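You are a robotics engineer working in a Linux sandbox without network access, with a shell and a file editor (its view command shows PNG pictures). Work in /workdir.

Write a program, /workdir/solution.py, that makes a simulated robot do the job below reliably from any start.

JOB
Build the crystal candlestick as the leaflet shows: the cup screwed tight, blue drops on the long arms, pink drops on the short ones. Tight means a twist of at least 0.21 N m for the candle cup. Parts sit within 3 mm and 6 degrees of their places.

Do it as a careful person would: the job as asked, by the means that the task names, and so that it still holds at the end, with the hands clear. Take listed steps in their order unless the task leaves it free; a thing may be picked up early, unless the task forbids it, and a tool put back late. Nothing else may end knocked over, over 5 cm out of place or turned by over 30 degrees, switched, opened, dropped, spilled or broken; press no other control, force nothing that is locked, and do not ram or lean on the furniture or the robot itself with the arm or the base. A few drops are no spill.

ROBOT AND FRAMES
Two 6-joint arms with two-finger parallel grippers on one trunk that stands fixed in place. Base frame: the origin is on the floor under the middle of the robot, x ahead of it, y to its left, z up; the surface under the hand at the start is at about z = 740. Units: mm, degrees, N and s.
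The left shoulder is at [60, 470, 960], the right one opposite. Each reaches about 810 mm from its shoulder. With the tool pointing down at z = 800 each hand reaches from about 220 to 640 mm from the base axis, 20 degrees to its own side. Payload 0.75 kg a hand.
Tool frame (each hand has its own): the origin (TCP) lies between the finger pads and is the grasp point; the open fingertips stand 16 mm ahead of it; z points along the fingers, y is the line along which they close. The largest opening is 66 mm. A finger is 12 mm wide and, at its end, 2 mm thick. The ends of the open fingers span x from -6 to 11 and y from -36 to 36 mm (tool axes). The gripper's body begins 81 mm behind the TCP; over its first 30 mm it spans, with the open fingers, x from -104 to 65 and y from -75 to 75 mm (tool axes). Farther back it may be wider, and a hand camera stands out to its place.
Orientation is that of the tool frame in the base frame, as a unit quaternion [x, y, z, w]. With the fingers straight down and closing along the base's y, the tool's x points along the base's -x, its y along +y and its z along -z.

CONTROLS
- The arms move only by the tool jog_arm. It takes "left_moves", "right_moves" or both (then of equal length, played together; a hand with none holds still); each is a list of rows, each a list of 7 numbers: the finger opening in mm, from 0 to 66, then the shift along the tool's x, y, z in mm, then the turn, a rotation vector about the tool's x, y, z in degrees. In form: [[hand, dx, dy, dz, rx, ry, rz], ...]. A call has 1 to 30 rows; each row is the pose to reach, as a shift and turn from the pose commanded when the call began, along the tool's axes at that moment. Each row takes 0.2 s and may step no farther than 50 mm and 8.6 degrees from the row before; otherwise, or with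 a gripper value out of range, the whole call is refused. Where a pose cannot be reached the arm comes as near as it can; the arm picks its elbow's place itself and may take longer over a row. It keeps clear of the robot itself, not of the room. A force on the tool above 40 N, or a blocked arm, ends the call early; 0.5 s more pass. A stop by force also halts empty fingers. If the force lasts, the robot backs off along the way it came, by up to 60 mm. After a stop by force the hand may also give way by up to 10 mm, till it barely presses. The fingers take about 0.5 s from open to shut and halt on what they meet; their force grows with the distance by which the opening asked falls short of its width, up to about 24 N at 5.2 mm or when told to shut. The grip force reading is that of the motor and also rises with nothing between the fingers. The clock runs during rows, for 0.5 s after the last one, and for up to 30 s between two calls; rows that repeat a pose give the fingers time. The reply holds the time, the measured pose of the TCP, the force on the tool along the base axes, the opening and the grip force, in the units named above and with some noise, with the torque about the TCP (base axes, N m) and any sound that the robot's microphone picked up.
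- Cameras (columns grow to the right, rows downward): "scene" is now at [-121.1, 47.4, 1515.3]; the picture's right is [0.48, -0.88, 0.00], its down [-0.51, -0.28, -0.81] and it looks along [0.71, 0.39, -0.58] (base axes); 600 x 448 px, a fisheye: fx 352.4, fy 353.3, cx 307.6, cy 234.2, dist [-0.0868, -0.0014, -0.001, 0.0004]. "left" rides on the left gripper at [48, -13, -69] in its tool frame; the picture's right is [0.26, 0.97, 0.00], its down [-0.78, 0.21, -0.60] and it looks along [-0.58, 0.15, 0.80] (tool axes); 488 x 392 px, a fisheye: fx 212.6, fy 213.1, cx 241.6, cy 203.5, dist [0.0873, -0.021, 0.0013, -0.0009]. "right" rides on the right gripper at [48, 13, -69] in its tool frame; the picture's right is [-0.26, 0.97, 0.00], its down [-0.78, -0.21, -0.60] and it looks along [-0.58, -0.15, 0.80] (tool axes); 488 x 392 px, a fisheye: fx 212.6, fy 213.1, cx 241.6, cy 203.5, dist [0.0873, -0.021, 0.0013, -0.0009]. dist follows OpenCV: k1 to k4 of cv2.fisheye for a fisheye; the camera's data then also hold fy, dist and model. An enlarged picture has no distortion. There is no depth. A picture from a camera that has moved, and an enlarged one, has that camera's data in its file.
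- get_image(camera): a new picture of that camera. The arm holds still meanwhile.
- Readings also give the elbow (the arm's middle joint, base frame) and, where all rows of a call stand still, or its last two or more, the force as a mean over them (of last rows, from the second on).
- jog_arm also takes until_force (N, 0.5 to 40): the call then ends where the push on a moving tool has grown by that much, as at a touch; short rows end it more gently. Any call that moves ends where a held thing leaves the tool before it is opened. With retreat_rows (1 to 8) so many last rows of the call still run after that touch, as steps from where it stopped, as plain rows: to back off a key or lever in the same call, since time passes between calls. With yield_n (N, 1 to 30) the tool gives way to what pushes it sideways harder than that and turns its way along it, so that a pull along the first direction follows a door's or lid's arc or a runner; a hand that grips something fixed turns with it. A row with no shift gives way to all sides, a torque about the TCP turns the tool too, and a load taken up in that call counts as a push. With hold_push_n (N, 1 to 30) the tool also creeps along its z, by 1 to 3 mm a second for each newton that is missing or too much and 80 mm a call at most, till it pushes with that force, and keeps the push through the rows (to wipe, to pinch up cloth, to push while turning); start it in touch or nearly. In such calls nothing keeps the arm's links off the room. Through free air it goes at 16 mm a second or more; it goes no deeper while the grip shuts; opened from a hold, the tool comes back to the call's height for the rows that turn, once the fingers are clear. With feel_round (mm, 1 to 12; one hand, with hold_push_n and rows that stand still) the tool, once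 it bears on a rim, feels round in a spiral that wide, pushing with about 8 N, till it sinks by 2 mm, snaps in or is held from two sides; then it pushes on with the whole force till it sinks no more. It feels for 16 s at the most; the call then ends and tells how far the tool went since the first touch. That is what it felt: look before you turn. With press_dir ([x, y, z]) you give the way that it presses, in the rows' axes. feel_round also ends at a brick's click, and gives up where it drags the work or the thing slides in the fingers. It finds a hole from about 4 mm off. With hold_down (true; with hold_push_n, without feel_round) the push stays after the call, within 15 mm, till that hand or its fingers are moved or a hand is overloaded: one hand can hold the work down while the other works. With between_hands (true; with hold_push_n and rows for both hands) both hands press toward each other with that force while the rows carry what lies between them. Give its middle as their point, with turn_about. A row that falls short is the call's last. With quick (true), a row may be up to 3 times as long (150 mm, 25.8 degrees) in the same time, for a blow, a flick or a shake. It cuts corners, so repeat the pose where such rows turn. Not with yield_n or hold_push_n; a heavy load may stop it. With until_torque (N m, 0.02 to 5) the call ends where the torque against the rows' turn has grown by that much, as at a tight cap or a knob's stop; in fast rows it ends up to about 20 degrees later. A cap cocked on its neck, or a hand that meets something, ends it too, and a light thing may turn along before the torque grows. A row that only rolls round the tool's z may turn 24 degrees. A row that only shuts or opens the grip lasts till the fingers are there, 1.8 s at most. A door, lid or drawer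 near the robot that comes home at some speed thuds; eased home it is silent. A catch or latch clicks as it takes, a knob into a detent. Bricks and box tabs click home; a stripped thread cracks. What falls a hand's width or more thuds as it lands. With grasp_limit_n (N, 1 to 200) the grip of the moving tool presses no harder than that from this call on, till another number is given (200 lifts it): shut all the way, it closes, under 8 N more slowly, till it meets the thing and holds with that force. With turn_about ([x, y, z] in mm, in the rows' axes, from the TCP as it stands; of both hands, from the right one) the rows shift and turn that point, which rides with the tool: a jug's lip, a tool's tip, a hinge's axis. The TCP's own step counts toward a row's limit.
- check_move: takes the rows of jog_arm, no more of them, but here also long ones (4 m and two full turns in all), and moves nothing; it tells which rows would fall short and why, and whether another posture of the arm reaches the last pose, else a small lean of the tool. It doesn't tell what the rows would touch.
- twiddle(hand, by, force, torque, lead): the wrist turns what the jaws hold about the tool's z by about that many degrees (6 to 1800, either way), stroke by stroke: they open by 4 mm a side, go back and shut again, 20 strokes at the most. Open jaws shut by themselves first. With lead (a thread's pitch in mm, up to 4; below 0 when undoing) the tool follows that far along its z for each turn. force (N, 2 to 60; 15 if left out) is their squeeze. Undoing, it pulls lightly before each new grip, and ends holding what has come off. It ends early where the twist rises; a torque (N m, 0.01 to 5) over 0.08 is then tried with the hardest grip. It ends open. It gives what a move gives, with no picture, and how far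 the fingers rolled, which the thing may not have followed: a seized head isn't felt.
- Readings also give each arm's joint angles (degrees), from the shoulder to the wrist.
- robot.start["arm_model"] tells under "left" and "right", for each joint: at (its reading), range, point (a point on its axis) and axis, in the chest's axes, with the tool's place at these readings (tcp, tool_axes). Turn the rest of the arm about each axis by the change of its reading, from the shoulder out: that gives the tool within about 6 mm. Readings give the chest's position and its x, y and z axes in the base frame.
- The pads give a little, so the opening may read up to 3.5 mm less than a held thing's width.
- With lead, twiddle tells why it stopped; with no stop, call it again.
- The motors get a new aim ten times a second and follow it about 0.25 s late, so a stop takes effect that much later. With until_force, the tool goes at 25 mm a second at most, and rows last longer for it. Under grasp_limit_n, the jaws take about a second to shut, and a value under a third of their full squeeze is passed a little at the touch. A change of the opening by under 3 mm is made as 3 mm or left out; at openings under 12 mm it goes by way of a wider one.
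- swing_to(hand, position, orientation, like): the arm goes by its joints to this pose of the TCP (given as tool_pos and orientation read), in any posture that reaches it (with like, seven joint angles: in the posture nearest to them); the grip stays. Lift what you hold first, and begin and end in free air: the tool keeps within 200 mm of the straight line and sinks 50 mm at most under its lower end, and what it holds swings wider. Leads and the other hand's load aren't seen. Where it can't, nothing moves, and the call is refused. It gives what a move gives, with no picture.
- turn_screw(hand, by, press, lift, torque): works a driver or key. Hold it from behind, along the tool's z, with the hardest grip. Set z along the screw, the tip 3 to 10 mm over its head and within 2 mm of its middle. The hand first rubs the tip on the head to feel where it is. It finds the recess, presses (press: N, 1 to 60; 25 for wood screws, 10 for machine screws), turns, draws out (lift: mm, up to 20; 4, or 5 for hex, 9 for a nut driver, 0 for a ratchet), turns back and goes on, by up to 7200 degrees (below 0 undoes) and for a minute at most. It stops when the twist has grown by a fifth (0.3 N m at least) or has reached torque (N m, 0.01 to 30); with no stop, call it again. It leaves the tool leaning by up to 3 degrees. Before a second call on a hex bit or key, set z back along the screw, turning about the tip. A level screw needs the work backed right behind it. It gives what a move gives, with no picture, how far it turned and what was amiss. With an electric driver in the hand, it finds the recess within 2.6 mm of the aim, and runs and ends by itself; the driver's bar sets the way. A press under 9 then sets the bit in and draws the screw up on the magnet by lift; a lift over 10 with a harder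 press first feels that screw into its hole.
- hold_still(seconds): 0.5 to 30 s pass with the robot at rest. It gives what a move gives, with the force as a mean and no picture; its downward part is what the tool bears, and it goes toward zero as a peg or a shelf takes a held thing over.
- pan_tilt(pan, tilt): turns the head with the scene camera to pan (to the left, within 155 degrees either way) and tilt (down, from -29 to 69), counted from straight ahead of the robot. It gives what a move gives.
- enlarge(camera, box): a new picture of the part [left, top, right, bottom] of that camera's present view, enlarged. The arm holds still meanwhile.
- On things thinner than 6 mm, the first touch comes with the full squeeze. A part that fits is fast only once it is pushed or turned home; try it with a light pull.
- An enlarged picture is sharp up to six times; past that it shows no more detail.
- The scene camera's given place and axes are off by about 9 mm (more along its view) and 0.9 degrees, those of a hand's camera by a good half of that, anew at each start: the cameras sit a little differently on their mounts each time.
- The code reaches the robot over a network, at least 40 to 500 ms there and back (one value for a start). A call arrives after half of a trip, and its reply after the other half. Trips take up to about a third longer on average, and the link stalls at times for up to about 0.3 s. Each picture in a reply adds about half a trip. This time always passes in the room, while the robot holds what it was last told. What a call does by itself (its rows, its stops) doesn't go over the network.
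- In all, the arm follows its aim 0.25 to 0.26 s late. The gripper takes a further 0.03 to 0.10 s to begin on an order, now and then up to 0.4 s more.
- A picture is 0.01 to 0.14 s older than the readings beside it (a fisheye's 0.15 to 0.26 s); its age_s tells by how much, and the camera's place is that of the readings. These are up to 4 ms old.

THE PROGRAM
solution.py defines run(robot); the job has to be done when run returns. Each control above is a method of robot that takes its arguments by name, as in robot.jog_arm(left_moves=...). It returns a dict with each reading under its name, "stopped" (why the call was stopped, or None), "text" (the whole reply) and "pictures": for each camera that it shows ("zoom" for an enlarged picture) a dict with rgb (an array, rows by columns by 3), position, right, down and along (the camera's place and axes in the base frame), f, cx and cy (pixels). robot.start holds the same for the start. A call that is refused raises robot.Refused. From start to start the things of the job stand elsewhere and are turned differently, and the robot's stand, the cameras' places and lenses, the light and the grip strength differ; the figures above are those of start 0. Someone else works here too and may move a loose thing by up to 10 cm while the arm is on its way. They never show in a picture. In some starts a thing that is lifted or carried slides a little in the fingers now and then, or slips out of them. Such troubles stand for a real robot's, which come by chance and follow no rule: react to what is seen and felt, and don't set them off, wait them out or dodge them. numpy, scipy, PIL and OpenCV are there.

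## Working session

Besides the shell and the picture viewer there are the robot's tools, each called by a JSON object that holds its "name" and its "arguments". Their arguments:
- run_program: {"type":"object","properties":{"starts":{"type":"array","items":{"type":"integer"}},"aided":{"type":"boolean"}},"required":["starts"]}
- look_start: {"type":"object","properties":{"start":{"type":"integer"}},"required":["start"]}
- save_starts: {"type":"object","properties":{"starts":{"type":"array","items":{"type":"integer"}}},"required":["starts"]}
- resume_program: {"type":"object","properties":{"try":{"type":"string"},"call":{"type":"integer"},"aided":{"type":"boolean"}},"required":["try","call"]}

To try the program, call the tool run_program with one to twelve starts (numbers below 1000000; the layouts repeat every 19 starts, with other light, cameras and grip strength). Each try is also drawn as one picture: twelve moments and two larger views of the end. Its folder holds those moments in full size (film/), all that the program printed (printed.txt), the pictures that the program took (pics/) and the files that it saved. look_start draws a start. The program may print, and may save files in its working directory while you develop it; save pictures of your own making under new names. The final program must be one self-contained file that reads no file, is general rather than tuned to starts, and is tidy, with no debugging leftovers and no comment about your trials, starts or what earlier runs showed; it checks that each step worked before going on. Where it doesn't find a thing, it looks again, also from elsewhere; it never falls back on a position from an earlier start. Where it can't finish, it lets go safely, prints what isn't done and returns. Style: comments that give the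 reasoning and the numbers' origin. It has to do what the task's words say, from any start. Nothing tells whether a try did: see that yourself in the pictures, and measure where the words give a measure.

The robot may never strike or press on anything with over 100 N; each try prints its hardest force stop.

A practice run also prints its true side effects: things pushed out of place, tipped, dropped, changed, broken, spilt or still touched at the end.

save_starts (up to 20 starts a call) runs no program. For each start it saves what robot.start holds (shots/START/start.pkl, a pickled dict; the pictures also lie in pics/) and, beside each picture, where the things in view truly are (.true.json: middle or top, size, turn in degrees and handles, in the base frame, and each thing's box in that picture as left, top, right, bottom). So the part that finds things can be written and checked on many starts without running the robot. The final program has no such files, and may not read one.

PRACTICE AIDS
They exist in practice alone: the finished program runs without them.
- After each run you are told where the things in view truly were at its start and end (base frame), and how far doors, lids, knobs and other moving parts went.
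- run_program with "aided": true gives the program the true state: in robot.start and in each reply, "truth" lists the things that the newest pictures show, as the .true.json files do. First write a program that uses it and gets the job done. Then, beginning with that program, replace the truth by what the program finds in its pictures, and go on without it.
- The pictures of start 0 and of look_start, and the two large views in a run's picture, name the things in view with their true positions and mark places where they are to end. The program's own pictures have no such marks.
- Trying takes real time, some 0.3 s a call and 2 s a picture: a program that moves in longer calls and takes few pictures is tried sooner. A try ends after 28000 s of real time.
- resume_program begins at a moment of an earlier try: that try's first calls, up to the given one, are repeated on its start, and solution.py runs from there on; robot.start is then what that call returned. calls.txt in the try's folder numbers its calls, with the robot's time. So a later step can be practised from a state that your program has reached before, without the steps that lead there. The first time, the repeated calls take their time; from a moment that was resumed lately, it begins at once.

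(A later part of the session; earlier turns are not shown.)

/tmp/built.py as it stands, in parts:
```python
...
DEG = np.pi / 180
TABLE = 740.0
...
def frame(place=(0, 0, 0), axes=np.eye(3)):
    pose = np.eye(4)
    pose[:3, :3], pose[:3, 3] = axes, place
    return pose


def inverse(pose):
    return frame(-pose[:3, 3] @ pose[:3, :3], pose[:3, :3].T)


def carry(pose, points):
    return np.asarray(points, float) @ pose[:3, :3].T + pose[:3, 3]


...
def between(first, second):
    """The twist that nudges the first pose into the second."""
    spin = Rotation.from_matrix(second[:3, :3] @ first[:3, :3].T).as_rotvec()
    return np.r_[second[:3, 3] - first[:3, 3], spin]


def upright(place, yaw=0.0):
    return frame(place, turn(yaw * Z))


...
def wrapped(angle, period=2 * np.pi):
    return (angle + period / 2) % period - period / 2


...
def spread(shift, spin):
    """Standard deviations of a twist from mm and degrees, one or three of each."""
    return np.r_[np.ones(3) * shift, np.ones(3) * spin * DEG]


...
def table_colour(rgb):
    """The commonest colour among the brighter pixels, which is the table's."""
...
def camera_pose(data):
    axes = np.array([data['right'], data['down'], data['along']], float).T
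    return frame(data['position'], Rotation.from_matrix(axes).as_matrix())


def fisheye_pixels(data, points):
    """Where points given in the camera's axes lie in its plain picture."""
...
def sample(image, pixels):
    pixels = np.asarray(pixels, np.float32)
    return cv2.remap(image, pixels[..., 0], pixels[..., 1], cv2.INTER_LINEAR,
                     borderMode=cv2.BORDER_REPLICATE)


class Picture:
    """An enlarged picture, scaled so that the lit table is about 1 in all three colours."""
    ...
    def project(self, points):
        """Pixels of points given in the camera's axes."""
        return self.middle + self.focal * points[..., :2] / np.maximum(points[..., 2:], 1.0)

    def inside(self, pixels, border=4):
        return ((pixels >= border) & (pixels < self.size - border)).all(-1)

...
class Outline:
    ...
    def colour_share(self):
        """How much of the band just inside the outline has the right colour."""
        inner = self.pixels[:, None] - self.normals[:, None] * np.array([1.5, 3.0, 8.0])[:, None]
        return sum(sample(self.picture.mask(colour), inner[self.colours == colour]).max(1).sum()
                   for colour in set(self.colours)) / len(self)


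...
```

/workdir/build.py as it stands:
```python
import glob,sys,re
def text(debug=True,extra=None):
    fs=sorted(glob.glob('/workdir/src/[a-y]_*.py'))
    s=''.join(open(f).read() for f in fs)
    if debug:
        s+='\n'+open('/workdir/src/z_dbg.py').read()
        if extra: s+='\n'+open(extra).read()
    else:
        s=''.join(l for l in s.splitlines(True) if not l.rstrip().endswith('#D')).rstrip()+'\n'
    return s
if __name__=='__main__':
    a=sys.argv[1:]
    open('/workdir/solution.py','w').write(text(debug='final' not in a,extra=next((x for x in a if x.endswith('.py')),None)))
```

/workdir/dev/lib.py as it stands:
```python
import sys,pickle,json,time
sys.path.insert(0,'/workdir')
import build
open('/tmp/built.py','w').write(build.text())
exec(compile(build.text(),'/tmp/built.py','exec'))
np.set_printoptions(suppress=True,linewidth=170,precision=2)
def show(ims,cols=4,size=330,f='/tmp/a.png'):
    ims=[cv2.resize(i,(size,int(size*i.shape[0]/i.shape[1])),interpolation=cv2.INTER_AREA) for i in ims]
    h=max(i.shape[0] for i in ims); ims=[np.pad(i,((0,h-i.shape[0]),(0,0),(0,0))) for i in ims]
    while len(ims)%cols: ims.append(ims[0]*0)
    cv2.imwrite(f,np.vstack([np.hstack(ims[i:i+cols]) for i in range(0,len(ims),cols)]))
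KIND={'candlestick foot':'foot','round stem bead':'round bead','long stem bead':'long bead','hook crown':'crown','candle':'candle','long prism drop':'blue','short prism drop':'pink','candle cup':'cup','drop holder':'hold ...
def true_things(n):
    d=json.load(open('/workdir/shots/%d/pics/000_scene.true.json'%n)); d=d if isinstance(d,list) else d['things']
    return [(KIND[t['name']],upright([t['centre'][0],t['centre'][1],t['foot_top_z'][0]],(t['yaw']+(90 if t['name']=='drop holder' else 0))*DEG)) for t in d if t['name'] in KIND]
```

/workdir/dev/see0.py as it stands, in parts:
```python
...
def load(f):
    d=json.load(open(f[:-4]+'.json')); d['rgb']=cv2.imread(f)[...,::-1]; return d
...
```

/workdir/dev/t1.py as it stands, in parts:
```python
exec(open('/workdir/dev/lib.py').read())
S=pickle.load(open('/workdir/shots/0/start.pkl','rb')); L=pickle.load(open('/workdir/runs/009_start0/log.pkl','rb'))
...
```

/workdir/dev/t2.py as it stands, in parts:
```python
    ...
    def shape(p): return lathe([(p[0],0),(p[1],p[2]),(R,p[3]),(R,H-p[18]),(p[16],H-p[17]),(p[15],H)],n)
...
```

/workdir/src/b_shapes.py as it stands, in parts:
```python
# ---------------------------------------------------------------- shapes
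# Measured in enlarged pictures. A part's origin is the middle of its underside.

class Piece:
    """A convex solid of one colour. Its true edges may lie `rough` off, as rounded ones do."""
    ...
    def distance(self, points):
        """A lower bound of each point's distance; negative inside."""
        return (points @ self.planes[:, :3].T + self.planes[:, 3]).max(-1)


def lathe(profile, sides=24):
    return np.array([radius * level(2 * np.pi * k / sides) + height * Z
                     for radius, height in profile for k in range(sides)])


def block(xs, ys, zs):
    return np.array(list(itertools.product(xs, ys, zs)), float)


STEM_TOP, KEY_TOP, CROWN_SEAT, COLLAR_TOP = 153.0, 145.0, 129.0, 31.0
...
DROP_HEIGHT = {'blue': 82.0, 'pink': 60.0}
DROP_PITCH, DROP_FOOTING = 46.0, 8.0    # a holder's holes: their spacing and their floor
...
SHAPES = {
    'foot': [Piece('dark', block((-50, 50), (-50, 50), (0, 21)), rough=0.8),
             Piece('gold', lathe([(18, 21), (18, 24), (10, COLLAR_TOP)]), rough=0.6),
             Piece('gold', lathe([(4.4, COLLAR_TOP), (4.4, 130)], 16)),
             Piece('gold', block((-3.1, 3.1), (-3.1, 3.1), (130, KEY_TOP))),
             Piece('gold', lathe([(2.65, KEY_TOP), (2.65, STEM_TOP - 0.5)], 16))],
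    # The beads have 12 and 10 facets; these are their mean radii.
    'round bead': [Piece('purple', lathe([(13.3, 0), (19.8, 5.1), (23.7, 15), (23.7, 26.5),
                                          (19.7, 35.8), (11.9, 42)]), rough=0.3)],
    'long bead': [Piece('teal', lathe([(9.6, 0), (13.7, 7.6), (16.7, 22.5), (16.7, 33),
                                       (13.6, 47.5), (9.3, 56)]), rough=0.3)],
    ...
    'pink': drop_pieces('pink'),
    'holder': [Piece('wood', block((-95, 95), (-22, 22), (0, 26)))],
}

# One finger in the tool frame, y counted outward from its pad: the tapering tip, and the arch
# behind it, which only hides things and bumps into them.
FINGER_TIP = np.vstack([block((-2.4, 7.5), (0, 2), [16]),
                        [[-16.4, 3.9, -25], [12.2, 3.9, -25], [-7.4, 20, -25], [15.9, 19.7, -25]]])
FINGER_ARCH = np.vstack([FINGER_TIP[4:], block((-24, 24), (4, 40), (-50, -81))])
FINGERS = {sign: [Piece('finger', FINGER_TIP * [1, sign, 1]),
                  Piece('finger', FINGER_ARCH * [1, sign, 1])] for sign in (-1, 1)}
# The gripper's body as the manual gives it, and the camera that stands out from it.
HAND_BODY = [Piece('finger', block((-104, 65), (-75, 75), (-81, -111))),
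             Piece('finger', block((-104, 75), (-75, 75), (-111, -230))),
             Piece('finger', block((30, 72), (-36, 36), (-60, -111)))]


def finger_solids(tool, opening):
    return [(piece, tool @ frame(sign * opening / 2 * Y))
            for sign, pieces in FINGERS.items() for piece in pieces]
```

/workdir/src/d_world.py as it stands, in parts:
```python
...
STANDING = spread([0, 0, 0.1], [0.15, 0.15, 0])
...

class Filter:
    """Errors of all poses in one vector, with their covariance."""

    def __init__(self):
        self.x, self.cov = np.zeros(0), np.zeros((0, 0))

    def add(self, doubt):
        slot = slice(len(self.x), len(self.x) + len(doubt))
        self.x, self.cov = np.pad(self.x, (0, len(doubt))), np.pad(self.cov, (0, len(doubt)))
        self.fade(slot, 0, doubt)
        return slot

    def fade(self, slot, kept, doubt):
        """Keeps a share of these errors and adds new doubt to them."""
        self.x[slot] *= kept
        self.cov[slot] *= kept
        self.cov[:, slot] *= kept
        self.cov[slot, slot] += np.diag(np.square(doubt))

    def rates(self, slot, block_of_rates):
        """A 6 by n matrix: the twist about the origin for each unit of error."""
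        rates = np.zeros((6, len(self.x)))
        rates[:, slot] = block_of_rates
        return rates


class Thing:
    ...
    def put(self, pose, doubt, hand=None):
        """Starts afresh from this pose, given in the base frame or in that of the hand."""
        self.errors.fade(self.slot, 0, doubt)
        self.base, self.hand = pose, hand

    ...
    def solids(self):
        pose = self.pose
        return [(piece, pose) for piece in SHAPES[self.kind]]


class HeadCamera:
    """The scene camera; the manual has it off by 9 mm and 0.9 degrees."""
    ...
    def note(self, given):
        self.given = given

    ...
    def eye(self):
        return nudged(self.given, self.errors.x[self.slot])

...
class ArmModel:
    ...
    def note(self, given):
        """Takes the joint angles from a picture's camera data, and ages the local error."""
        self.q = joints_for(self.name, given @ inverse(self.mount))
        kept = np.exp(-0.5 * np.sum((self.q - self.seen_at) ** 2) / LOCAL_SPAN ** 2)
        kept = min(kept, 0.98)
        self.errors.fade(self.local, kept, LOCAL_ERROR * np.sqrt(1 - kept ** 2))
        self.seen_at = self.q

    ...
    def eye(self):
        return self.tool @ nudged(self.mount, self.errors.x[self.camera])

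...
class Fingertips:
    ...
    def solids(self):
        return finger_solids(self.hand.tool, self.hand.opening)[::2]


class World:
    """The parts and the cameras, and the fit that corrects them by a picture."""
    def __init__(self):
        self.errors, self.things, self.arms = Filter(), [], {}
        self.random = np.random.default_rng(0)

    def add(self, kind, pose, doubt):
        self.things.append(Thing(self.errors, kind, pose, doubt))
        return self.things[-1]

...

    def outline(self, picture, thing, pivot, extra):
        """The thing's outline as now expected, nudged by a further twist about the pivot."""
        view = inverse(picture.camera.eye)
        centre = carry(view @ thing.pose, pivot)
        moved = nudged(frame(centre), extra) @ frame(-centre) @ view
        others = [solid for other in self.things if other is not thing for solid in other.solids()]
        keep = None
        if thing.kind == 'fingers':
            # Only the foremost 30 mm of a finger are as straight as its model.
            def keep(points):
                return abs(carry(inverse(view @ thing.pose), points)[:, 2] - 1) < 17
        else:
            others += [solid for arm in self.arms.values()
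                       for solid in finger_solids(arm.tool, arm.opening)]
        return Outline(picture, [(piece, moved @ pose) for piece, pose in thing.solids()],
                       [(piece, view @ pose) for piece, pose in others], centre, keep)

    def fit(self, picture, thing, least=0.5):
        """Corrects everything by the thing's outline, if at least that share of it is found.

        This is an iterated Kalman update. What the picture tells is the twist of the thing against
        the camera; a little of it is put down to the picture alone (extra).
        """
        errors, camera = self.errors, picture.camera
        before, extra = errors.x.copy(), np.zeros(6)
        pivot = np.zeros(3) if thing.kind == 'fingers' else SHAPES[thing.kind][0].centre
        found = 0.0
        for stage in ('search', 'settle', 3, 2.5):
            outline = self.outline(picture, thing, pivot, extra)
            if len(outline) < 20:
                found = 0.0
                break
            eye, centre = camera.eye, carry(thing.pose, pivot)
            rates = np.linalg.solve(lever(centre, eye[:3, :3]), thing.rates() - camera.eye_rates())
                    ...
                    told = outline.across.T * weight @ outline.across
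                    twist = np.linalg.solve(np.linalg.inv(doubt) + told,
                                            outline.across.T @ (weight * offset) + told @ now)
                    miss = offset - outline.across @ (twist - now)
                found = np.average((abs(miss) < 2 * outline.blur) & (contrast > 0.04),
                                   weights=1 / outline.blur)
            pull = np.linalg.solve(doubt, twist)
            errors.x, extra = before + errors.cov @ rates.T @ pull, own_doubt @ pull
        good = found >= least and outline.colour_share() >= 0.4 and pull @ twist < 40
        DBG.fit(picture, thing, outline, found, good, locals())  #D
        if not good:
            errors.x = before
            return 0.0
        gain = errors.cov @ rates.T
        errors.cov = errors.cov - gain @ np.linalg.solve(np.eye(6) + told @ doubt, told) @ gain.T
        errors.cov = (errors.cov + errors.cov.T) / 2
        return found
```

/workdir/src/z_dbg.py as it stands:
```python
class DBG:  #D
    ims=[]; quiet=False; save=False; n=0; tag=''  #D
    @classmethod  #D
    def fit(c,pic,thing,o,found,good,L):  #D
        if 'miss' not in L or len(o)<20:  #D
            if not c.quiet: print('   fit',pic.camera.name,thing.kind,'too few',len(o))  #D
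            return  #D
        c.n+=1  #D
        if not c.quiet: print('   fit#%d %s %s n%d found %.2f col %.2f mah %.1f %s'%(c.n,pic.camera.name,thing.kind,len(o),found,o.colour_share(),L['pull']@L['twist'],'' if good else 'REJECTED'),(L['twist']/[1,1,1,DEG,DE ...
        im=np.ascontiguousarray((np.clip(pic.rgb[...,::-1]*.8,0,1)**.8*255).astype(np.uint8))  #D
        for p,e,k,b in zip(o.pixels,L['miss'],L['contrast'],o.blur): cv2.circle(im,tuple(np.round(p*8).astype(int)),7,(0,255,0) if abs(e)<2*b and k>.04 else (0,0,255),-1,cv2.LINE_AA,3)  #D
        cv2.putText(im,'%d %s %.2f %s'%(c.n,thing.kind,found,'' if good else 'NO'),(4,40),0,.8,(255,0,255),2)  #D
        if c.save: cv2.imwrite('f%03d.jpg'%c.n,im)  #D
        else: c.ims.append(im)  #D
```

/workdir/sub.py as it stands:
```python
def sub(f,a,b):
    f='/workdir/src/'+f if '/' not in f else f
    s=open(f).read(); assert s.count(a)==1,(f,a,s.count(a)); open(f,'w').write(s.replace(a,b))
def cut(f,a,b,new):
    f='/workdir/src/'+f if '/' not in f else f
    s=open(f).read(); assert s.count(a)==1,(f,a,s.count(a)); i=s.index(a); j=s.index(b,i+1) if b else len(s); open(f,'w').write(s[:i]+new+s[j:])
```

View /tmp/a.png

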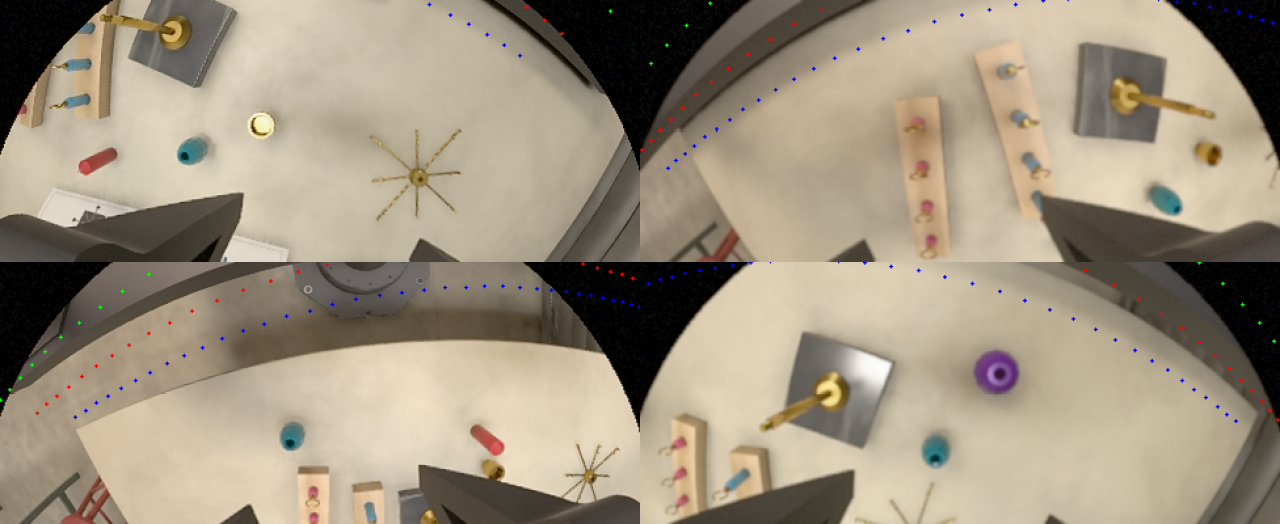

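```bash
cd /workdir && python3 - <<'E'
from sub import *
sub('b_shapes.py',"""    'holder': [Piece('wood', block((-95, 95), (-22, 22), (0, 26)))],
}
""","""    'holder': [Piece('wood', block((-95, 95), (-22, 22), (0, 26)))],
}
HOLES = [frame([(k - 1.5) * DROP_PITCH, 0, DROP_FOOTING]) for k in range(4)]
for _colour, _height in DROP_HEIGHT.items():
    # From afar, a full holder is known by the four prisms that stick out of it.
    _prism = lathe([(6.8, 26 - DROP_FOOTING), (6.8, _height - 28), (4.2, _height - 25.7)], 12)
    SHAPES[_colour + ' row'] = [Piece(_colour, carry(hole, _prism), rough=0.5) for hole in HOLES]


def surface_points(pieces, spacing=8.0):
    \"\"\"Points all over a shape, to keep the hand away from.\"\"\"
    points = []
    for piece in pieces:
        grid = block(*(np.linspace(low, high, int((high - low) / spacing) + 2)
                       for low, high in zip(piece.corners.min(0), piece.corners.max(0))))
        points += [piece.corners, grid[abs(piece.distance(grid)) < 2]]
    points = np.vstack(points)
    return points[np.unique(np.round(points / 6), axis=0, return_index=True)[1]]


SURFACES = {kind: surface_points(pieces) for kind, pieces in SHAPES.items()}
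HULLS = {kind: Piece('hull', points) for kind, points in SURFACES.items()}
RADIUS = {kind: np.hypot(points[:, 0], points[:, 1]).max() for kind, points in SURFACES.items()}
""")
sub('b_shapes.py',"""def finger_solids""","""# The robot's own platform, which juts out toward the table.
PLATFORM = Piece('finger', block((-400, 180), (-700, 700), (600, 838)))


def finger_solids""")
sub('d_world.py',"""        self.random = np.random.default_rng(0)
""","""        self.random = np.random.default_rng(0)
        self.clutter = np.zeros((0, 3))
""")
sub('d_world.py',"""    def outline(self, picture""","""    def obstacles(self, skip=()):
        return np.vstack([self.clutter] + [carry(thing.pose, SURFACES[thing.kind])
                                           for thing in self.things
                                           if thing not in skip and not thing.hand])

    def outline(self, picture""")
sub('d_world.py',"SHAPES[thing.kind][0].centre","HULLS[thing.kind].centre")
E
cat > src/e_survey.py <<'E'
# ---------------------------------------------------------------- the table from the head camera

# Parts are looked for on this stretch of the table (x, y); beyond it stand sample and leaflet.
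SEARCHED = (170, 720), (-520, 560)
CELL = 10.0
GRID = np.stack(np.meshgrid(np.arange(150, 950, CELL), np.arange(-550, 600, CELL), [TABLE],
                            indexing='ij'), -1)[:, :, 0]
# A kind's telling colour, the height of that colour's middle, and the turns to try for it.
MARKS = {'foot': ('dark', 15, np.arange(0, 90, 15)), 'crown': ('gold', 8, np.arange(0, 90, 10)),
         'blue row': ('blue', 45, np.arange(-60, 61, 15)), 'round bead': ('purple', 21, [0]),
         'pink row': ('pink', 35, np.arange(-60, 61, 15)), 'long bead': ('teal', 28, [0]),
         'candle': ('red', 35, [0]), 'cup': ('gold', 18, [0])}


def enlarge(robot, camera, points, margin=0.0, widest=150):
    """An enlarged picture's data, framing these points with a margin in mm."""
    ahead = carry(inverse(camera.eye), points)
    pixels = fisheye_pixels(camera.lens, ahead)
    size = np.array(camera.lens['rgb'].shape[1::-1])
    half = np.ptp(pixels, axis=0).max() / 2 + margin * camera.lens['f'] / np.linalg.norm(ahead.mean(0))
    half = np.clip(half, size[0] / 12, widest)      # more than six times shows nothing new
    centre = np.clip((pixels.max(0) + pixels.min(0)) / 2, half + 1, size - half - 1)
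    box = np.r_[centre - half, centre + half].round(1).tolist()
    data = robot.enlarge(camera=camera.name, box=box)['pictures']['zoom']
    camera.note(camera_pose(data))
    return data


class Survey:
    """The whole work area in one picture, pieced together from two enlarged ones."""

    def __init__(self, robot, world, head):
        self.world, self.head = world, head
        tiles = [enlarge(robot, head, block((200, 700), ys, [TABLE]), 20)
                 for ys in ((0, 500), (-460, 40))]
        focal = min(tile['f'] for tile in tiles)
        corners = np.vstack([(np.array([[0, 0], tile['rgb'].shape[1::-1]]) - [tile['cx'], tile['cy']])
                             * focal / tile['f'] for tile in tiles])
        middle, size = -corners.min(0), np.ptp(corners, axis=0).astype(int)
        rgb = np.zeros((size[1], size[0], 3), np.uint8)
        whites = [table_colour(tile['rgb']) for tile in tiles]
        for tile in tiles:
            scale = focal / tile['f']
            warp = np.c_[np.eye(2) * scale, middle - scale * np.array([tile['cx'], tile['cy']])]
            cv2.warpAffine(np.ascontiguousarray(tile['rgb']), warp, tuple(size), rgb,
                           cv2.INTER_LINEAR, cv2.BORDER_TRANSPARENT)
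        data = dict(tiles[0], rgb=rgb, f=focal, cx=middle[0], cy=middle[1])
        self.picture = Picture(head, data, np.mean(whites, axis=0))

    def pixels(self, points):
        return self.picture.project(carry(inverse(self.head.eye), points))

    def covered(self, things, grow):
        """The pixels that these things take up."""
        mask = np.zeros(self.picture.rgb.shape[:2], np.uint8)
        for thing in things:
            for piece, pose in thing.solids():
                outline = self.pixels(carry(pose, piece.corners)).round().astype(np.int32)
                cv2.fillConvexPoly(mask, cv2.convexHull(outline), 1)
        return cv2.dilate(mask, np.ones((2 * grow + 1, 2 * grow + 1), np.uint8))

    def sightings(self, kind, known, count):
        """Places on the table below the strongest patches of the kind's colour."""
        colour, height, _ = MARKS[kind]
        mask = self.picture.mask(colour) * (1 - self.covered(known, 2))
        soft = cv2.GaussianBlur(mask, (0, 0), {'foot': 20, 'blue row': 22, 'pink row': 25}.get(kind, 7))
        places = GRID[(GRID[..., 0] <= SEARCHED[0][1]) & (GRID[..., 0] >= SEARCHED[0][0])]
        pixels = self.pixels(places + height * Z)
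        strength = sample(soft, pixels[None])[0] * self.picture.inside(pixels)
        if kind == 'foot':
            # The platform is dark too, but has no golden stem over its middle.
            gold = cv2.GaussianBlur(self.picture.mask('gold'), (0, 0), 10)
            strength *= np.sqrt(sample(gold, self.pixels(places + COLLAR_TOP * Z)[None])[0])
        found = []
        while len(found) < count and strength.max() > 0.01:
            found.append(places[strength.argmax()])
            strength = strength * (np.linalg.norm(places - found[-1], axis=1) > 45)
        return found

    def find(self, thing, known, count=3):
        """Puts the thing where its outline fits best; known things' pixels are ruled out."""
        errors, yaws = self.world.errors, np.array(MARKS[thing.kind][2]) * DEG
        doubt = STANDING + spread([25 if 'row' in thing.kind else 12, 12, 0], [0, 0, 7])
        best, most = None, 0.0
        for place in self.sightings(thing.kind, known, count):
            for yaw in yaws:
                thing.put(upright(place, yaw), doubt)
                saved = errors.x.copy(), errors.cov.copy()
                merit = self.world.fit(self.picture, thing)
                if merit > most:
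                    best, most = upright(thing.place * [1, 1, 0] + TABLE * Z, thing.yaw), merit
                errors.x, errors.cov = saved
            if most > 0.85:
                break
        if best is not None:
            thing.put(best, doubt)
        DBG.say('survey', thing.kind, round(most, 2), thing.place.round())  #D
        return best is not None and self.world.fit(self.picture, thing) > 0

    def map_table(self):
        """Which cells of GRID are table; what stands on the far ones becomes an obstacle."""
        _, saturation, value = cv2.split(cv2.GaussianBlur(self.picture.hsv, (0, 0), 1.5))
        ours = self.covered([thing for thing in self.world.things if not thing.hand], 9)
        plain = ((saturation < 0.13) & (value > 0.5) | (ours > 0)).astype(np.float32)
        other = (sample(plain, self.pixels(GRID)) < 0.5).astype(np.uint8)
        other = cv2.morphologyEx(cv2.morphologyEx(other, cv2.MORPH_OPEN, np.ones((3, 3), np.uint8)),
                                 cv2.MORPH_CLOSE, np.ones((3, 3), np.uint8))
        # Heights can't be seen, so take each such thing to rise as steeply as the leaflet leans.
        depth = cv2.distanceTransform(other, cv2.DIST_L2, 3) * CELL
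        slope = (depth > 0) & (depth < 110) & (GRID[..., 0] > 520) & (abs(GRID[..., 1]) < 480)
        slope[:, ::2] = False
        self.world.clutter = GRID[slope] + 2.5 * depth[slope, None] * Z
        return other == 0


E
python3 - <<'E'
from sub import *
sub('d_world.py',"""        good = found >= least and outline.colour_share() >= 0.4 and pull @ twist < 40
""","""        share = outline.colour_share() if found else 0.0
        good = found >= least and share >= 0.5 and pull @ twist < 40
""")
sub('d_world.py',"        return found\n","        return found * share\n")
sub('z_dbg.py',"""    @classmethod  #D
    def fit""","""    @classmethod  #D
    def say(c,*a):  #D
        print(*[np.round(x,1) if isinstance(x,(np.ndarray,float)) and not (isinstance(x,float) and abs(x)<1) else x for x in a],flush=True)  #D
    @classmethod  #D
    def fit""")
sub('z_dbg.py',"        c.n+=1  #D\n","        if c.quiet==2 or (pic.camera.name=='scene' and c.save and L['doubt'][0,0]>100): return  #D\n        c.n+=1  #D\n")
E
cat > dev/t3.py <<'E'
exec(open('/workdir/dev/lib.py').read())
DBG.quiet=2; DBG.say=lambda *a:None; ims=[]
for n in range(10):
    d=pickle.load(open('/workdir/runs/010_start%d/sv.pkl'%n,'rb')); t0=time.time()
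    class R:
        k=0
        def enlarge(s,camera,box):
            if n==0: print(box)
            s.k+=1; return d['tiles'][s.k-1]
    W=World(); H=HeadCamera(W.errors,d['scene']['pictures']['scene']); S=Survey(R(),W,H); T=true_things(n); o=''
    for kind in MARKS:
        known=list(W.things); t=W.add(kind,upright([0,0,0]),STANDING); ok=S.find(t,known)
        c=[p for k,p in T if k==('holder' if 'row' in kind else kind)]; e=min((between(p,t.pose) for p in c),key=lambda e:np.linalg.norm(e[:2]))
        o+=' %s %s(%.0f,%.0f%s)'%(kind[:5],'' if ok else 'MISSING',e[0],e[1],',%.0f'%wrapped(e[5]/DEG,90) if len(MARKS[kind][2])>1 else '')
        if 'row' in kind:
            W.things.remove(t); W.add('holder',t.pose,STANDING); [W.add(kind[:4],t.pose@h,STANDING) for h in HOLES]
    bare=S.map_table(); print(n,o,'%.1fs'%(time.time()-t0),len(W.clutter),len(W.obstacles()))
    im=(sample(np.clip(S.picture.rgb*.8,0,1),S.pixels(cv2.resize(GRID,None,fx=3,fy=3)))[...,::-1]*255).astype(np.uint8); m=cv2.resize(bare.astype(np.uint8),None,fx=3,fy=3,interpolation=0)==0
    im[m]=im[m]*.5+[0,0,100]; ims.append(im[::-1,::-1])
show(ims[1:],3,345)
E
python3 dev/t3.py
```

```text
[110.9, 194.6, 314.7, 398.3]
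[282.9, 191.7, 492.2, 401.0]Traceback (most recent call last):
  File "/workdir/dev/t3.py", line 12, in <module>
    known=list(W.things); t=W.add(kind,upright([0,0,0]),STANDING); ok=S.find(t,known)
                                                                      ~~~~~~^^^^^^^^^
  File "/tmp/built.py", line 845, in find
    for place in self.sightings(thing.kind, known, count):
                 ~~~~~~~~~~~~~~^^^^^^^^^^^^^^^^^^^^^^^^^^
  File "/tmp/built.py", line 825, in sightings
    mask = self.picture.mask(colour) * (1 - self.covered(known, 2))
                                            ~~~~~~~~~~~~^^^^^^^^^^
  File "/tmp/built.py", line 817, in covered
    for piece, pose in thing.solids():
                       ~~~~~~~~~~~~^^
  File "/tmp/built.py", line 565, in solids
    return [(piece, pose) for piece in SHAPES[self.kind]]
                                       ~~~~~~^^^^^^^^^^^
KeyError: 'crow'
```

```bash
cd /workdir && sed -i "s/'row' in thing.kind/' row' in thing.kind/" src/e_survey.py && sed -i "s/'row' in kind/' row' in kind/g" dev/t3.py && python3 dev/t3.py
```

```text
[110.9, 194.6, 314.7, 398.3]
[282.9, 191.7, 492.2, 401.0]
0  foot (1,-10,-0) crown (4,-8,-0) blue  MISSING(-396,199,-29) round (4,-8) pink  (-1,-9,-0) long  (0,-9) candl (3,-7) cup (3,-7) 4.1s 379 3176
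1  foot (-12,1,1) crown (-15,1,0) blue  (-11,-0,1) round (-15,-0) pink  (-11,-0,1) long  (-11,0) candl (-11,0) cup (-11,1) 3.9s 220 3017
2  foot (-1,-0,0) crown (1,-1,0) blue  MISSING(95,164,-33) round (533,189) pink  (192,26,-11) long  MISSING(-85,-167) candl MISSING(-154,-138) cup (-2,-1) 4.4s 680 3477
3  foot (4,-11,0) crown (6,-11,-0) blue  (4,-9,-0) round (6,-10) pink  (4,-9,-0) long  (6,-10) candl (8,-11) cup (7,-11) 4.3s 182 2979
4  foot (1,-7,-1) crown (3,-9,-1) blue  MISSING(-359,271,-31) round (5,-6) pink  (-0,-9,-1) long  (5,-7) candl (5,-9) cup (2,-8) 5.6s 418 3215
5  foot (-1,-3,-1) crown (2,-1,-0) blue  (-2,0,-1) round (1,1) pink  (-5,0,-0) long  (1,-3) candl (-0,-0) cup (1,-0) 4.7s 146 2943
6  foot (3,-1,1) crown (0,0,-0) blue  MISSING(-228,248,-39) round (2,1) pink  (4,-2,-0) long  (5,-3) candl (5,-1) cup (3,-1) 5.8s 302 3099
7  foot (-3,-3,0) crown (-4,-3,0) blue  (-2,-4,-0) round (-3,-4) pink  (-2,-4,0) long  (-1,-7) candl (-0,-4) cup (-2,-3) 5.4s 231 3028
8  foot (2,1,1) crown (0,3,1) blue  MISSING(-205,303,-13) round (2,2) pink  (9,1,1) long  (5,2) candl (6,5) cup (9,-0) 4.7s 319 3116
9  foot (7,-7,-0) crown (8,-7,-1) blue  (4,-9,0) round (6,-5) pink  (3,-7,-1) long  (6,-9) candl (7,-7) cup (5,-7) 3.9s 136 2933
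```

```bash
cd /workdir && cat > dev/t4.py <<'E'
exec(open('/workdir/dev/lib.py').read())
ims=[]; DBG.save=False
for n in (0,2,4,8):
    d=pickle.load(open('/workdir/runs/010_start%d/sv.pkl'%n,'rb'))
    class R:
        k=0
        def enlarge(s,camera,box): s.k+=1; return d['tiles'][s.k-1]
    W=World(); H=HeadCamera(W.errors,d['scene']['pictures']['scene']); S=Survey(R(),W,H); T=true_things(n)
    p=[p for k,p in T if k=='holder']; p=max(p,key=lambda p:p[1,3]); u=S.pixels(p[:3,3]+40*Z).astype(int)
    t=W.add('blue row',p,STANDING+spread([25,12,0],[0,0,7])); DBG.ims=[]; W.fit(S.picture,t); print(S.sightings('blue row',[],3),p[:3,3])
    c=lambda im:cv2.resize(im[u[1]-90:u[1]+90,u[0]-60:u[0]+60],None,fx=3,fy=3,interpolation=cv2.INTER_CUBIC)
    ims+=[c(DBG.ims[0]),c((np.dstack([S.picture.mask(k) for k in('blue','gold','dark')])*255).astype(np.uint8))]
show(ims,8,190)
E
python3 dev/t4.py
```

```text
   fit#1 scene blue row n67 found 0.93 col 0.96 mah 1.8  [  8.6 -17.7  -1.7   0.8   0.2   0.2]
[array([ 370., -220.,  740.]), array([170., 120., 740.]), array([170.,  70., 740.])] [ 566. -129.  740.]
   fit#2 scene blue row n78 found 0.96 col 0.96 mah 0.4  [ 5.9  2.8  3.9 -0.1  0.3 -0.1]
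[array([ 720., -390.,  740.]), array([ 680., -360.,  740.]), array([460., 120., 740.])] [355. -44. 740.]
   fit#3 scene blue row n69 found 0.93 col 0.96 mah 2.8  [ 11.4 -20.   -5.7   0.8   0.7   0.2]
[array([ 720., -520.,  740.]), array([380., 110., 740.]), array([170., 160., 740.])] [ 529. -111.  740.]
   fit#4 scene blue row n63 found 0.92 col 0.85 mah 0.4  [ 0.3 -1.2  9.2 -0.3 -0.4 -0.6]
[array([520.,  20., 740.]), array([170., 100., 740.]), array([170.,  50., 740.])] [572. -94. 740.]
```

View /tmp/a.png

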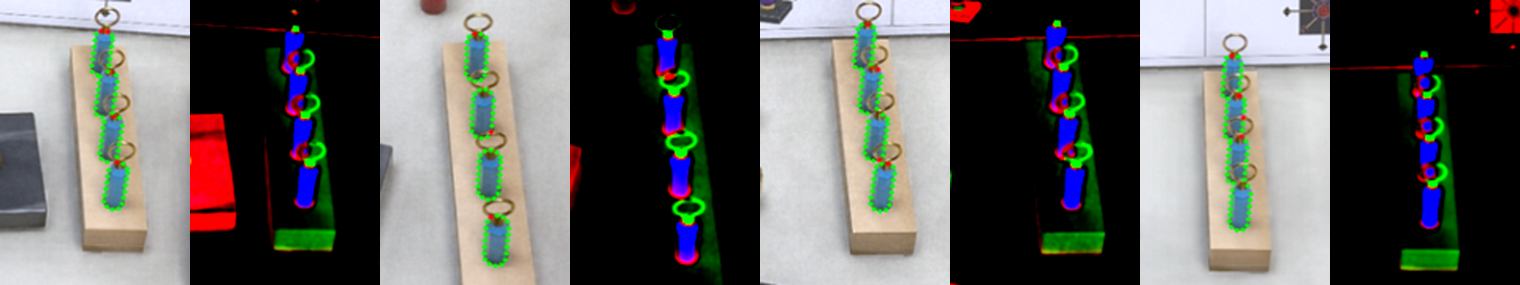

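```bash
cd /workdir && python3 - <<'E'
from sub import *
cut('e_survey.py',"# Parts are looked for","def enlarge",'''# Parts are looked for up to this x; beyond it stand the sample and the leaflet.
FARTHEST = 700.0
CELL = 5.0
GRID = np.stack(np.meshgrid(np.arange(150, 950, CELL), np.arange(-550, 600, CELL), [TABLE],
                            indexing='ij'), -1)[:, :, 0]
# For each kind: its telling colour, that colour's height and breadth, and the turns to try.
MARKS = {'foot': ('dark', 15, 20, range(0, 90, 15)), 'crown': ('gold', 8, 8, range(0, 90, 10)),
         'round bead': ('purple', 21, 10, [0]), 'long bead': ('teal', 28, 10, [0]),
         'candle': ('red', 35, 10, [0]), 'cup': ('gold', 18, 8, [0]),
         'blue row': ('blue', 45, 25, range(-60, 61, 15)),
         'pink row': ('pink', 35, 30, range(-60, 61, 15))}


''')
cut('e_survey.py',"class Survey:",None,'''def panorama(robot, head):
    """The whole work area in one picture, pieced together from two enlarged ones."""
    tiles = [enlarge(robot, head, block((210, 760), ys, [TABLE]), 20) for ys in ((0, 500), (-460, 40))]
    focal = min(tile['f'] for tile in tiles)
    corners = np.vstack([(np.array([[0, 0], tile['rgb'].shape[1::-1]]) - [tile['cx'], tile['cy']])
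                         * focal / tile['f'] for tile in tiles])
    middle, size = -corners.min(0), np.ptp(corners, axis=0).astype(int)
    rgb = np.zeros((size[1], size[0], 3), np.uint8)
    for tile in tiles:
        scale = focal / tile['f']
        warp = np.c_[np.eye(2) * scale, middle - scale * np.array([tile['cx'], tile['cy']])]
        cv2.warpAffine(np.ascontiguousarray(tile['rgb']), warp, tuple(size), rgb,
                       cv2.INTER_LINEAR, cv2.BORDER_TRANSPARENT)
    white = np.mean([table_colour(tile['rgb']) for tile in tiles], axis=0)
    return Picture(head, dict(tiles[0], rgb=rgb, f=focal, cx=middle[0], cy=middle[1]), white)


class Survey:
    """A wide picture of the table, in which to find parts whose places aren't known."""

    def __init__(self, world, picture):
        self.world, self.picture = world, picture
        _, saturation, value = cv2.split(picture.hsv)
        self.plain = cv2.medianBlur(((saturation < 0.13) & (value > 0.5)).astype(np.uint8), 5)

    def pixels(self, points):
        return self.picture.project(carry(inverse(self.picture.camera.eye), points))

    def from_above(self, image, height=0.0, breadth=1.0):
        """The image's values over GRID at this height, blurred by that breadth."""
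        pixels = self.pixels(GRID + height * Z)
        seen = sample(cv2.blur(image.astype(np.float32), (3, 3)), pixels) * self.picture.inside(pixels)
        return cv2.GaussianBlur(seen, (0, 0), breadth / CELL)

    def covered(self, things, grow):
        """The pixels that these things take up."""
        mask = np.zeros(self.plain.shape, np.uint8)
        for thing in things:
            for piece, pose in thing.solids():
                outline = self.pixels(carry(pose, piece.corners)).round().astype(np.int32)
                cv2.fillConvexPoly(mask, cv2.convexHull(outline), 1)
        return cv2.dilate(mask, np.ones((2 * grow + 1, 2 * grow + 1), np.uint8))

    def sightings(self, kind, known, count=5):
        """Places below the strongest patches of the kind's colour that have bare table around."""
        colour, height, breadth, _ = MARKS[kind]
        strength = self.from_above(self.picture.mask(colour) * (1 - self.covered(known, 2)),
                                   height, breadth)
        if kind == 'foot':
            strength *= np.sqrt(self.from_above(self.picture.mask('gold'), COLLAR_TOP, 10))
        around = self.from_above(self.plain | self.covered(known, 2), height, 50)
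        strength *= np.clip(around / 0.5, 0, 1) ** 4
        peaks = ((strength == cv2.dilate(strength, np.ones((9, 9), np.uint8))) & (strength > 0.005)
                 & (GRID[..., 0] < FARTHEST))
        return GRID[peaks][np.argsort(-strength[peaks])[:count]]

    def find(self, thing, known):
        """Puts the thing where its outline fits best, away from the known things' pixels."""
        errors, (_, _, breadth, yaws) = self.world.errors, MARKS[thing.kind]
        doubt = STANDING + spread([max(breadth, 12), 12, 0], [0, 0, 7])
        best, most = None, 0.0
        for place in self.sightings(thing.kind, known):
            for yaw in yaws:
                thing.put(upright(place, yaw * DEG), doubt)
                saved = errors.x.copy(), errors.cov.copy()
                merit = self.world.fit(self.picture, thing)
                if merit > most and thing.place[0] < FARTHEST:
                    best, most = upright(thing.place * [1, 1, 0] + TABLE * Z, thing.yaw), merit
                errors.x, errors.cov = saved
            if most > 0.8:
                break
        thing.put(NOWHERE if best is None else best, doubt)
        DBG.say('survey', thing.kind, round(most, 2), thing.place.round())  #D
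        return best is not None and self.world.fit(self.picture, thing) > 0

    def map_table(self):
        """Which cells of GRID are table; what stands on the far ones becomes an obstacle."""
        ours = self.covered([thing for thing in self.world.things if not thing.hand], 9)
        other = (self.from_above(self.plain | ours) < 0.5).astype(np.uint8)
        for operation in (cv2.MORPH_OPEN, cv2.MORPH_CLOSE):
            other = cv2.morphologyEx(other, operation, np.ones((5, 5), np.uint8))
        # Heights can't be seen, so take each such thing to rise as steeply as the leaflet leans.
        depth = cv2.distanceTransform(other, cv2.DIST_L2, 3) * CELL
        slope = (depth > 0) & (depth < 110) & (GRID[..., 0] > 520) & (abs(GRID[..., 1]) < 480)
        self.world.clutter = (GRID + 2.5 * depth[..., None] * Z)[::2, ::4][slope[::2, ::4]]
        return other == 0


''')
sub('d_world.py',"class Filter:","NOWHERE = frame([0, 0, -1000])     # where a part is kept while it can't be found\n\n\nclass Filter:")
sub('d_world.py',"        keep = None\n","        others, keep = others + [(PLATFORM, np.eye(4))], None\n")
s=open('dev/t3.py').read().replace("Survey(R(),W,H)","Survey(W,panorama(R(),H))").replace("fx=3,fy=3","fx=1.5,fy=1.5"); open('dev/t3.py','w').write(s)
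E
python3 dev/t3.py
```

```text
[111.9, 187.0, 314.5, 389.7]
[283.1, 184.2, 491.3, 392.3]Traceback (most recent call last):
  File "/workdir/dev/t3.py", line 14, in <module>
    o+=' %s %s(%.0f,%.0f%s)'%(kind[:5],'' if ok else 'MISSING',e[0],e[1],',%.0f'%wrapped(e[5]/DEG,90) if len(MARKS[kind][2])>1 else '')
                                                                                                         ~~~^^^^^^^^^^^^^^^^
TypeError: object of type 'int' has no len()
```

```bash
cd /workdir && sed -i 's/MARKS\[kind\]\[2\]/MARKS[kind][3]/' dev/t3.py && python3 dev/t3.py && echo ok
```

```text
[111.9, 187.0, 314.5, 389.7]
[283.1, 184.2, 491.3, 392.3]
0  foot (-1,-6,-0) crown (1,-5,-0) round (2,-7) long  (-0,-6) candl (2,-4) cup (2,-5) blue  (-1,-6,-0) pink  (-2,-7,-0) 4.0s 358 3155
1  foot (-10,3,1) crown (-14,3,0) round (-14,1) long  (-9,3) candl (-10,2) cup (-9,2) blue  (-9,2,1) pink  (-8,2,1) 5.0s 210 3007
2  foot (-0,1,0) crown (2,0,0) round MISSING(-207,-259) long  (2,2) candl (4,2) cup (3,1) blue  (1,2,-0) pink  (1,2,-1) 3.3s 705 3502
3  foot (3,-8,0) crown (5,-8,-0) round (8,-4) long  (6,-11) candl (9,-9) cup (8,-8) blue  (6,-9,0) pink  (7,-8,0) 2.4s 184 2981
4  foot (-2,-8,-1) crown (1,-10,-1) round (3,-7) long  (3,-8) candl (4,-10) cup (1,-10) blue  (-1,-10,-1) pink  (-2,-10,-1) 4.1s 402 3199
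5  foot (-2,-1,-1) crown (0,0,-0) round (-1,1) long  (-1,-1) candl (-2,-1) cup (-1,-0) blue  (-2,0,-1) pink  (-5,-0,-0) 2.4s 168 2965
6  foot (4,-1,1) crown (1,0,-0) round (3,0) long  (7,-5) candl (8,-1) cup (5,-2) blue  (6,-1,0) pink  (6,-2,-0) 4.1s 314 3111
7  foot (-1,0,1) crown (-3,-1,0) round (-2,-1) long  (2,-4) candl (1,-1) cup (-0,-1) blue  (-1,-2,-0) pink  (0,-2,0) 2.2s 238 3035
8  foot (3,1,1) crown (2,4,1) round (4,3) long  (7,3) candl (8,6) cup (11,0) blue  (9,5,1) pink  (12,2,1) 3.9s 280 3077
9  foot (6,-8,-0) crown (6,-8,-1) round (5,-8) long  (6,-10) candl (6,-8) cup (5,-8) blue  (3,-10,0) pink  (2,-9,-1) 3.7s 137 2934
ok
```

View /tmp/a.png

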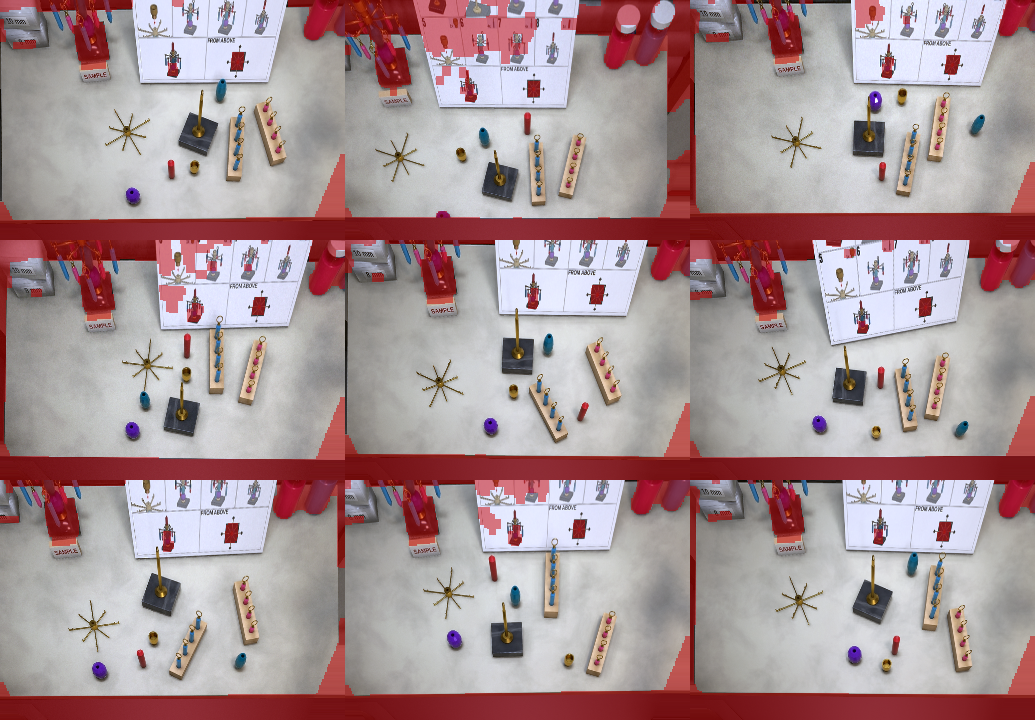

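```bash
cd /workdir && python3 - <<'E'
from sub import *
cut('e_survey.py',"    def map_table(self):",None,'''    def map_table(self):
        """Which cells of GRID are open table. The table itself shows no sharp edges, so it ends
        at the nearest ones that aren't the parts'; what stands behind becomes an obstacle."""
        ours = self.covered([thing for thing in self.world.things if not thing.hand], 10)
        soft = cv2.GaussianBlur(self.picture.rgb, (0, 0), 1.2)
        sharp = np.linalg.norm(cv2.morphologyEx(soft, cv2.MORPH_GRADIENT, np.ones((3, 3))), axis=2)
        edges = self.from_above((sharp > 0.13) & (ours == 0), breadth=3) > 0.2
        x, y = GRID[..., 0], GRID[..., 1]
        back = cv2.erode(np.where(edges & (x > 540), x, x.max()).min(0)[None], np.ones((1, 13)))[0]
        front = np.median(np.where(edges & (x < 330), x, x.min()).max(0))
        # Heights can't be seen, so take it all to rise as steeply as the leaflet leans.
        slope = (x >= back) & (x < back + 110) & (abs(y) < 440)
        self.world.clutter = (GRID + 2.5 * (x - back)[..., None] * Z)[::2, ::4][slope[::2, ::4]]
        DBG.say('table from', front, 'to', back[30:200:20])  #D
        return (x > front) & (x < back) & (y > -400) & (y < 480)


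''')
E
sed -i 's/DBG.say=lambda \*a:None/DBG.say=lambda *a:a[0]!="survey" and print(*a)/; s/show(ims\[1:\],3,345)/show(ims,5,260)/; s/print(n,o,/print(n,/' dev/t3.py; python3 dev/t3.py | grep table
```

```text
table from 280.0 to [855. 710. 690. 700. 710. 720. 740. 735. 745.]
table from 220.0 to [805. 660. 660. 660. 660. 660. 675. 665. 790.]
table from 220.0 to [720. 710. 790. 580. 580. 580. 580. 580. 590.]
table from 240.0 to [650. 650. 650. 655. 655. 930. 695. 685. 810.]
table from 220.0 to [670. 645. 645. 640. 640. 650. 640. 635. 755.]
table from 230.0 to [780. 680. 685. 685. 690. 685. 690. 685. 805.]
table from 225.0 to [765. 660. 645. 625. 605. 590. 810. 640. 635.]
table from 230.0 to [815. 695. 690. 685. 680. 675. 825. 685. 680.]
table from 240.0 to [820. 700. 700. 725. 695. 695. 925. 690. 685.]
table from 235.0 to [770. 690. 695. 700. 700. 705. 690. 690. 810.]
```

View /tmp/a.png

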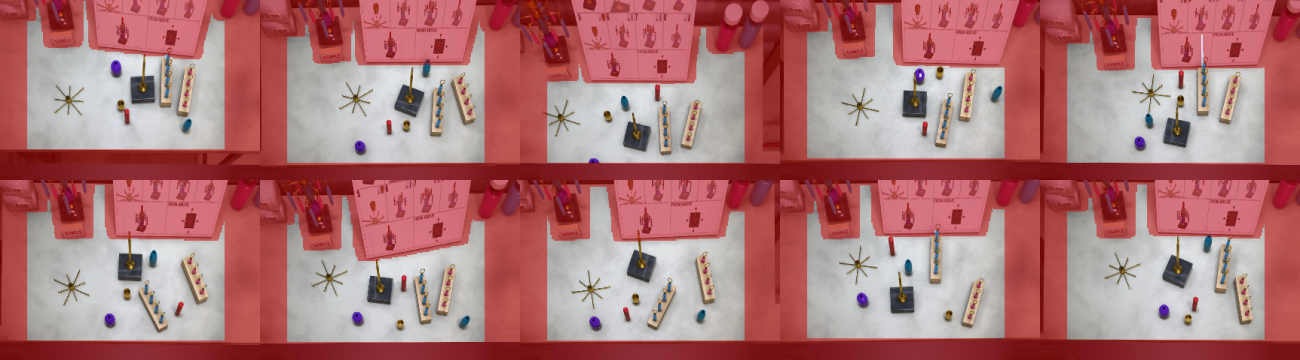

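```bash
cd /workdir && sed -i 's/np.ones((1, 13))/np.ones((1, 17))/' src/e_survey.py && python3 - <<'E'
import pickle,glob,json
seen=set()
for f in sorted(glob.glob('runs/010_start*/sv.pkl')):
    d=pickle.load(open(f,'rb'))
    for r in d['tiles']+[d['scene']]:
        for t in r['truth']:
            if not any(k in t['name'] for k in('drop','bead','crown','cup','candle')) or 'sample' in t['name']:
                if (t['name'],f) not in seen and f[-8] in '012': seen.add((t['name'],f)); print(f[-8],{k:v for k,v in t.items() if k!='box'})
L=pickle.load(open('runs/009_start0/log.pkl','rb'))
for l in L:
    for t in l['truth']:
        if t['name'] not in seen: seen.add(t['name']); print({k:v for k,v in t.items() if k!='box'}) if not any(k in t['name'] for k in('drop','bead','crown','cup')) else 0
E
```

```text
2 {'name': 'sample sign', 'centre': [600.0, 418.0, 757.0], 'size': [90.0, 20.0, 35.0], 'yaw': -84.0, 'tilt': 0, 'foot_top_z': [740.0, 775.0]}
{'name': 'candlestick foot', 'centre': [538.0, -27.0, 817.0], 'size': [100.0, 100.0, 153.0], 'yaw': 3.0, 'tilt': 0, 'foot_top_z': [740.0, 893.0]}
{'name': 'candle', 'centre': [405.0, 39.0, 775.0], 'size': [21.0, 21.0, 71.0], 'yaw': 180.0, 'tilt': 0, 'foot_top_z': [740.0, 811.0]}
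{'name': 'sample sign', 'centre': [750.0, 318.0, 757.0], 'size': [90.0, 20.0, 35.0], 'yaw': -84.0, 'tilt': 0, 'foot_top_z': [740.0, 775.0]}
{'name': 'sample lustre', 'centre': [855.0, 330.0, 855.0], 'size': [168.0, 168.0, 230.0], 'yaw': -82.0, 'tilt': 0, 'foot_top_z': [740.0, 970.0]}
{'name': 'leaflet', 'centre': [808.0, -49.0, 873.0], 'size': [420.0, 193.0, 265.0], 'yaw': -96.0, 'tilt': 0, 'foot_top_z': [740.0, 1005.0]}
```

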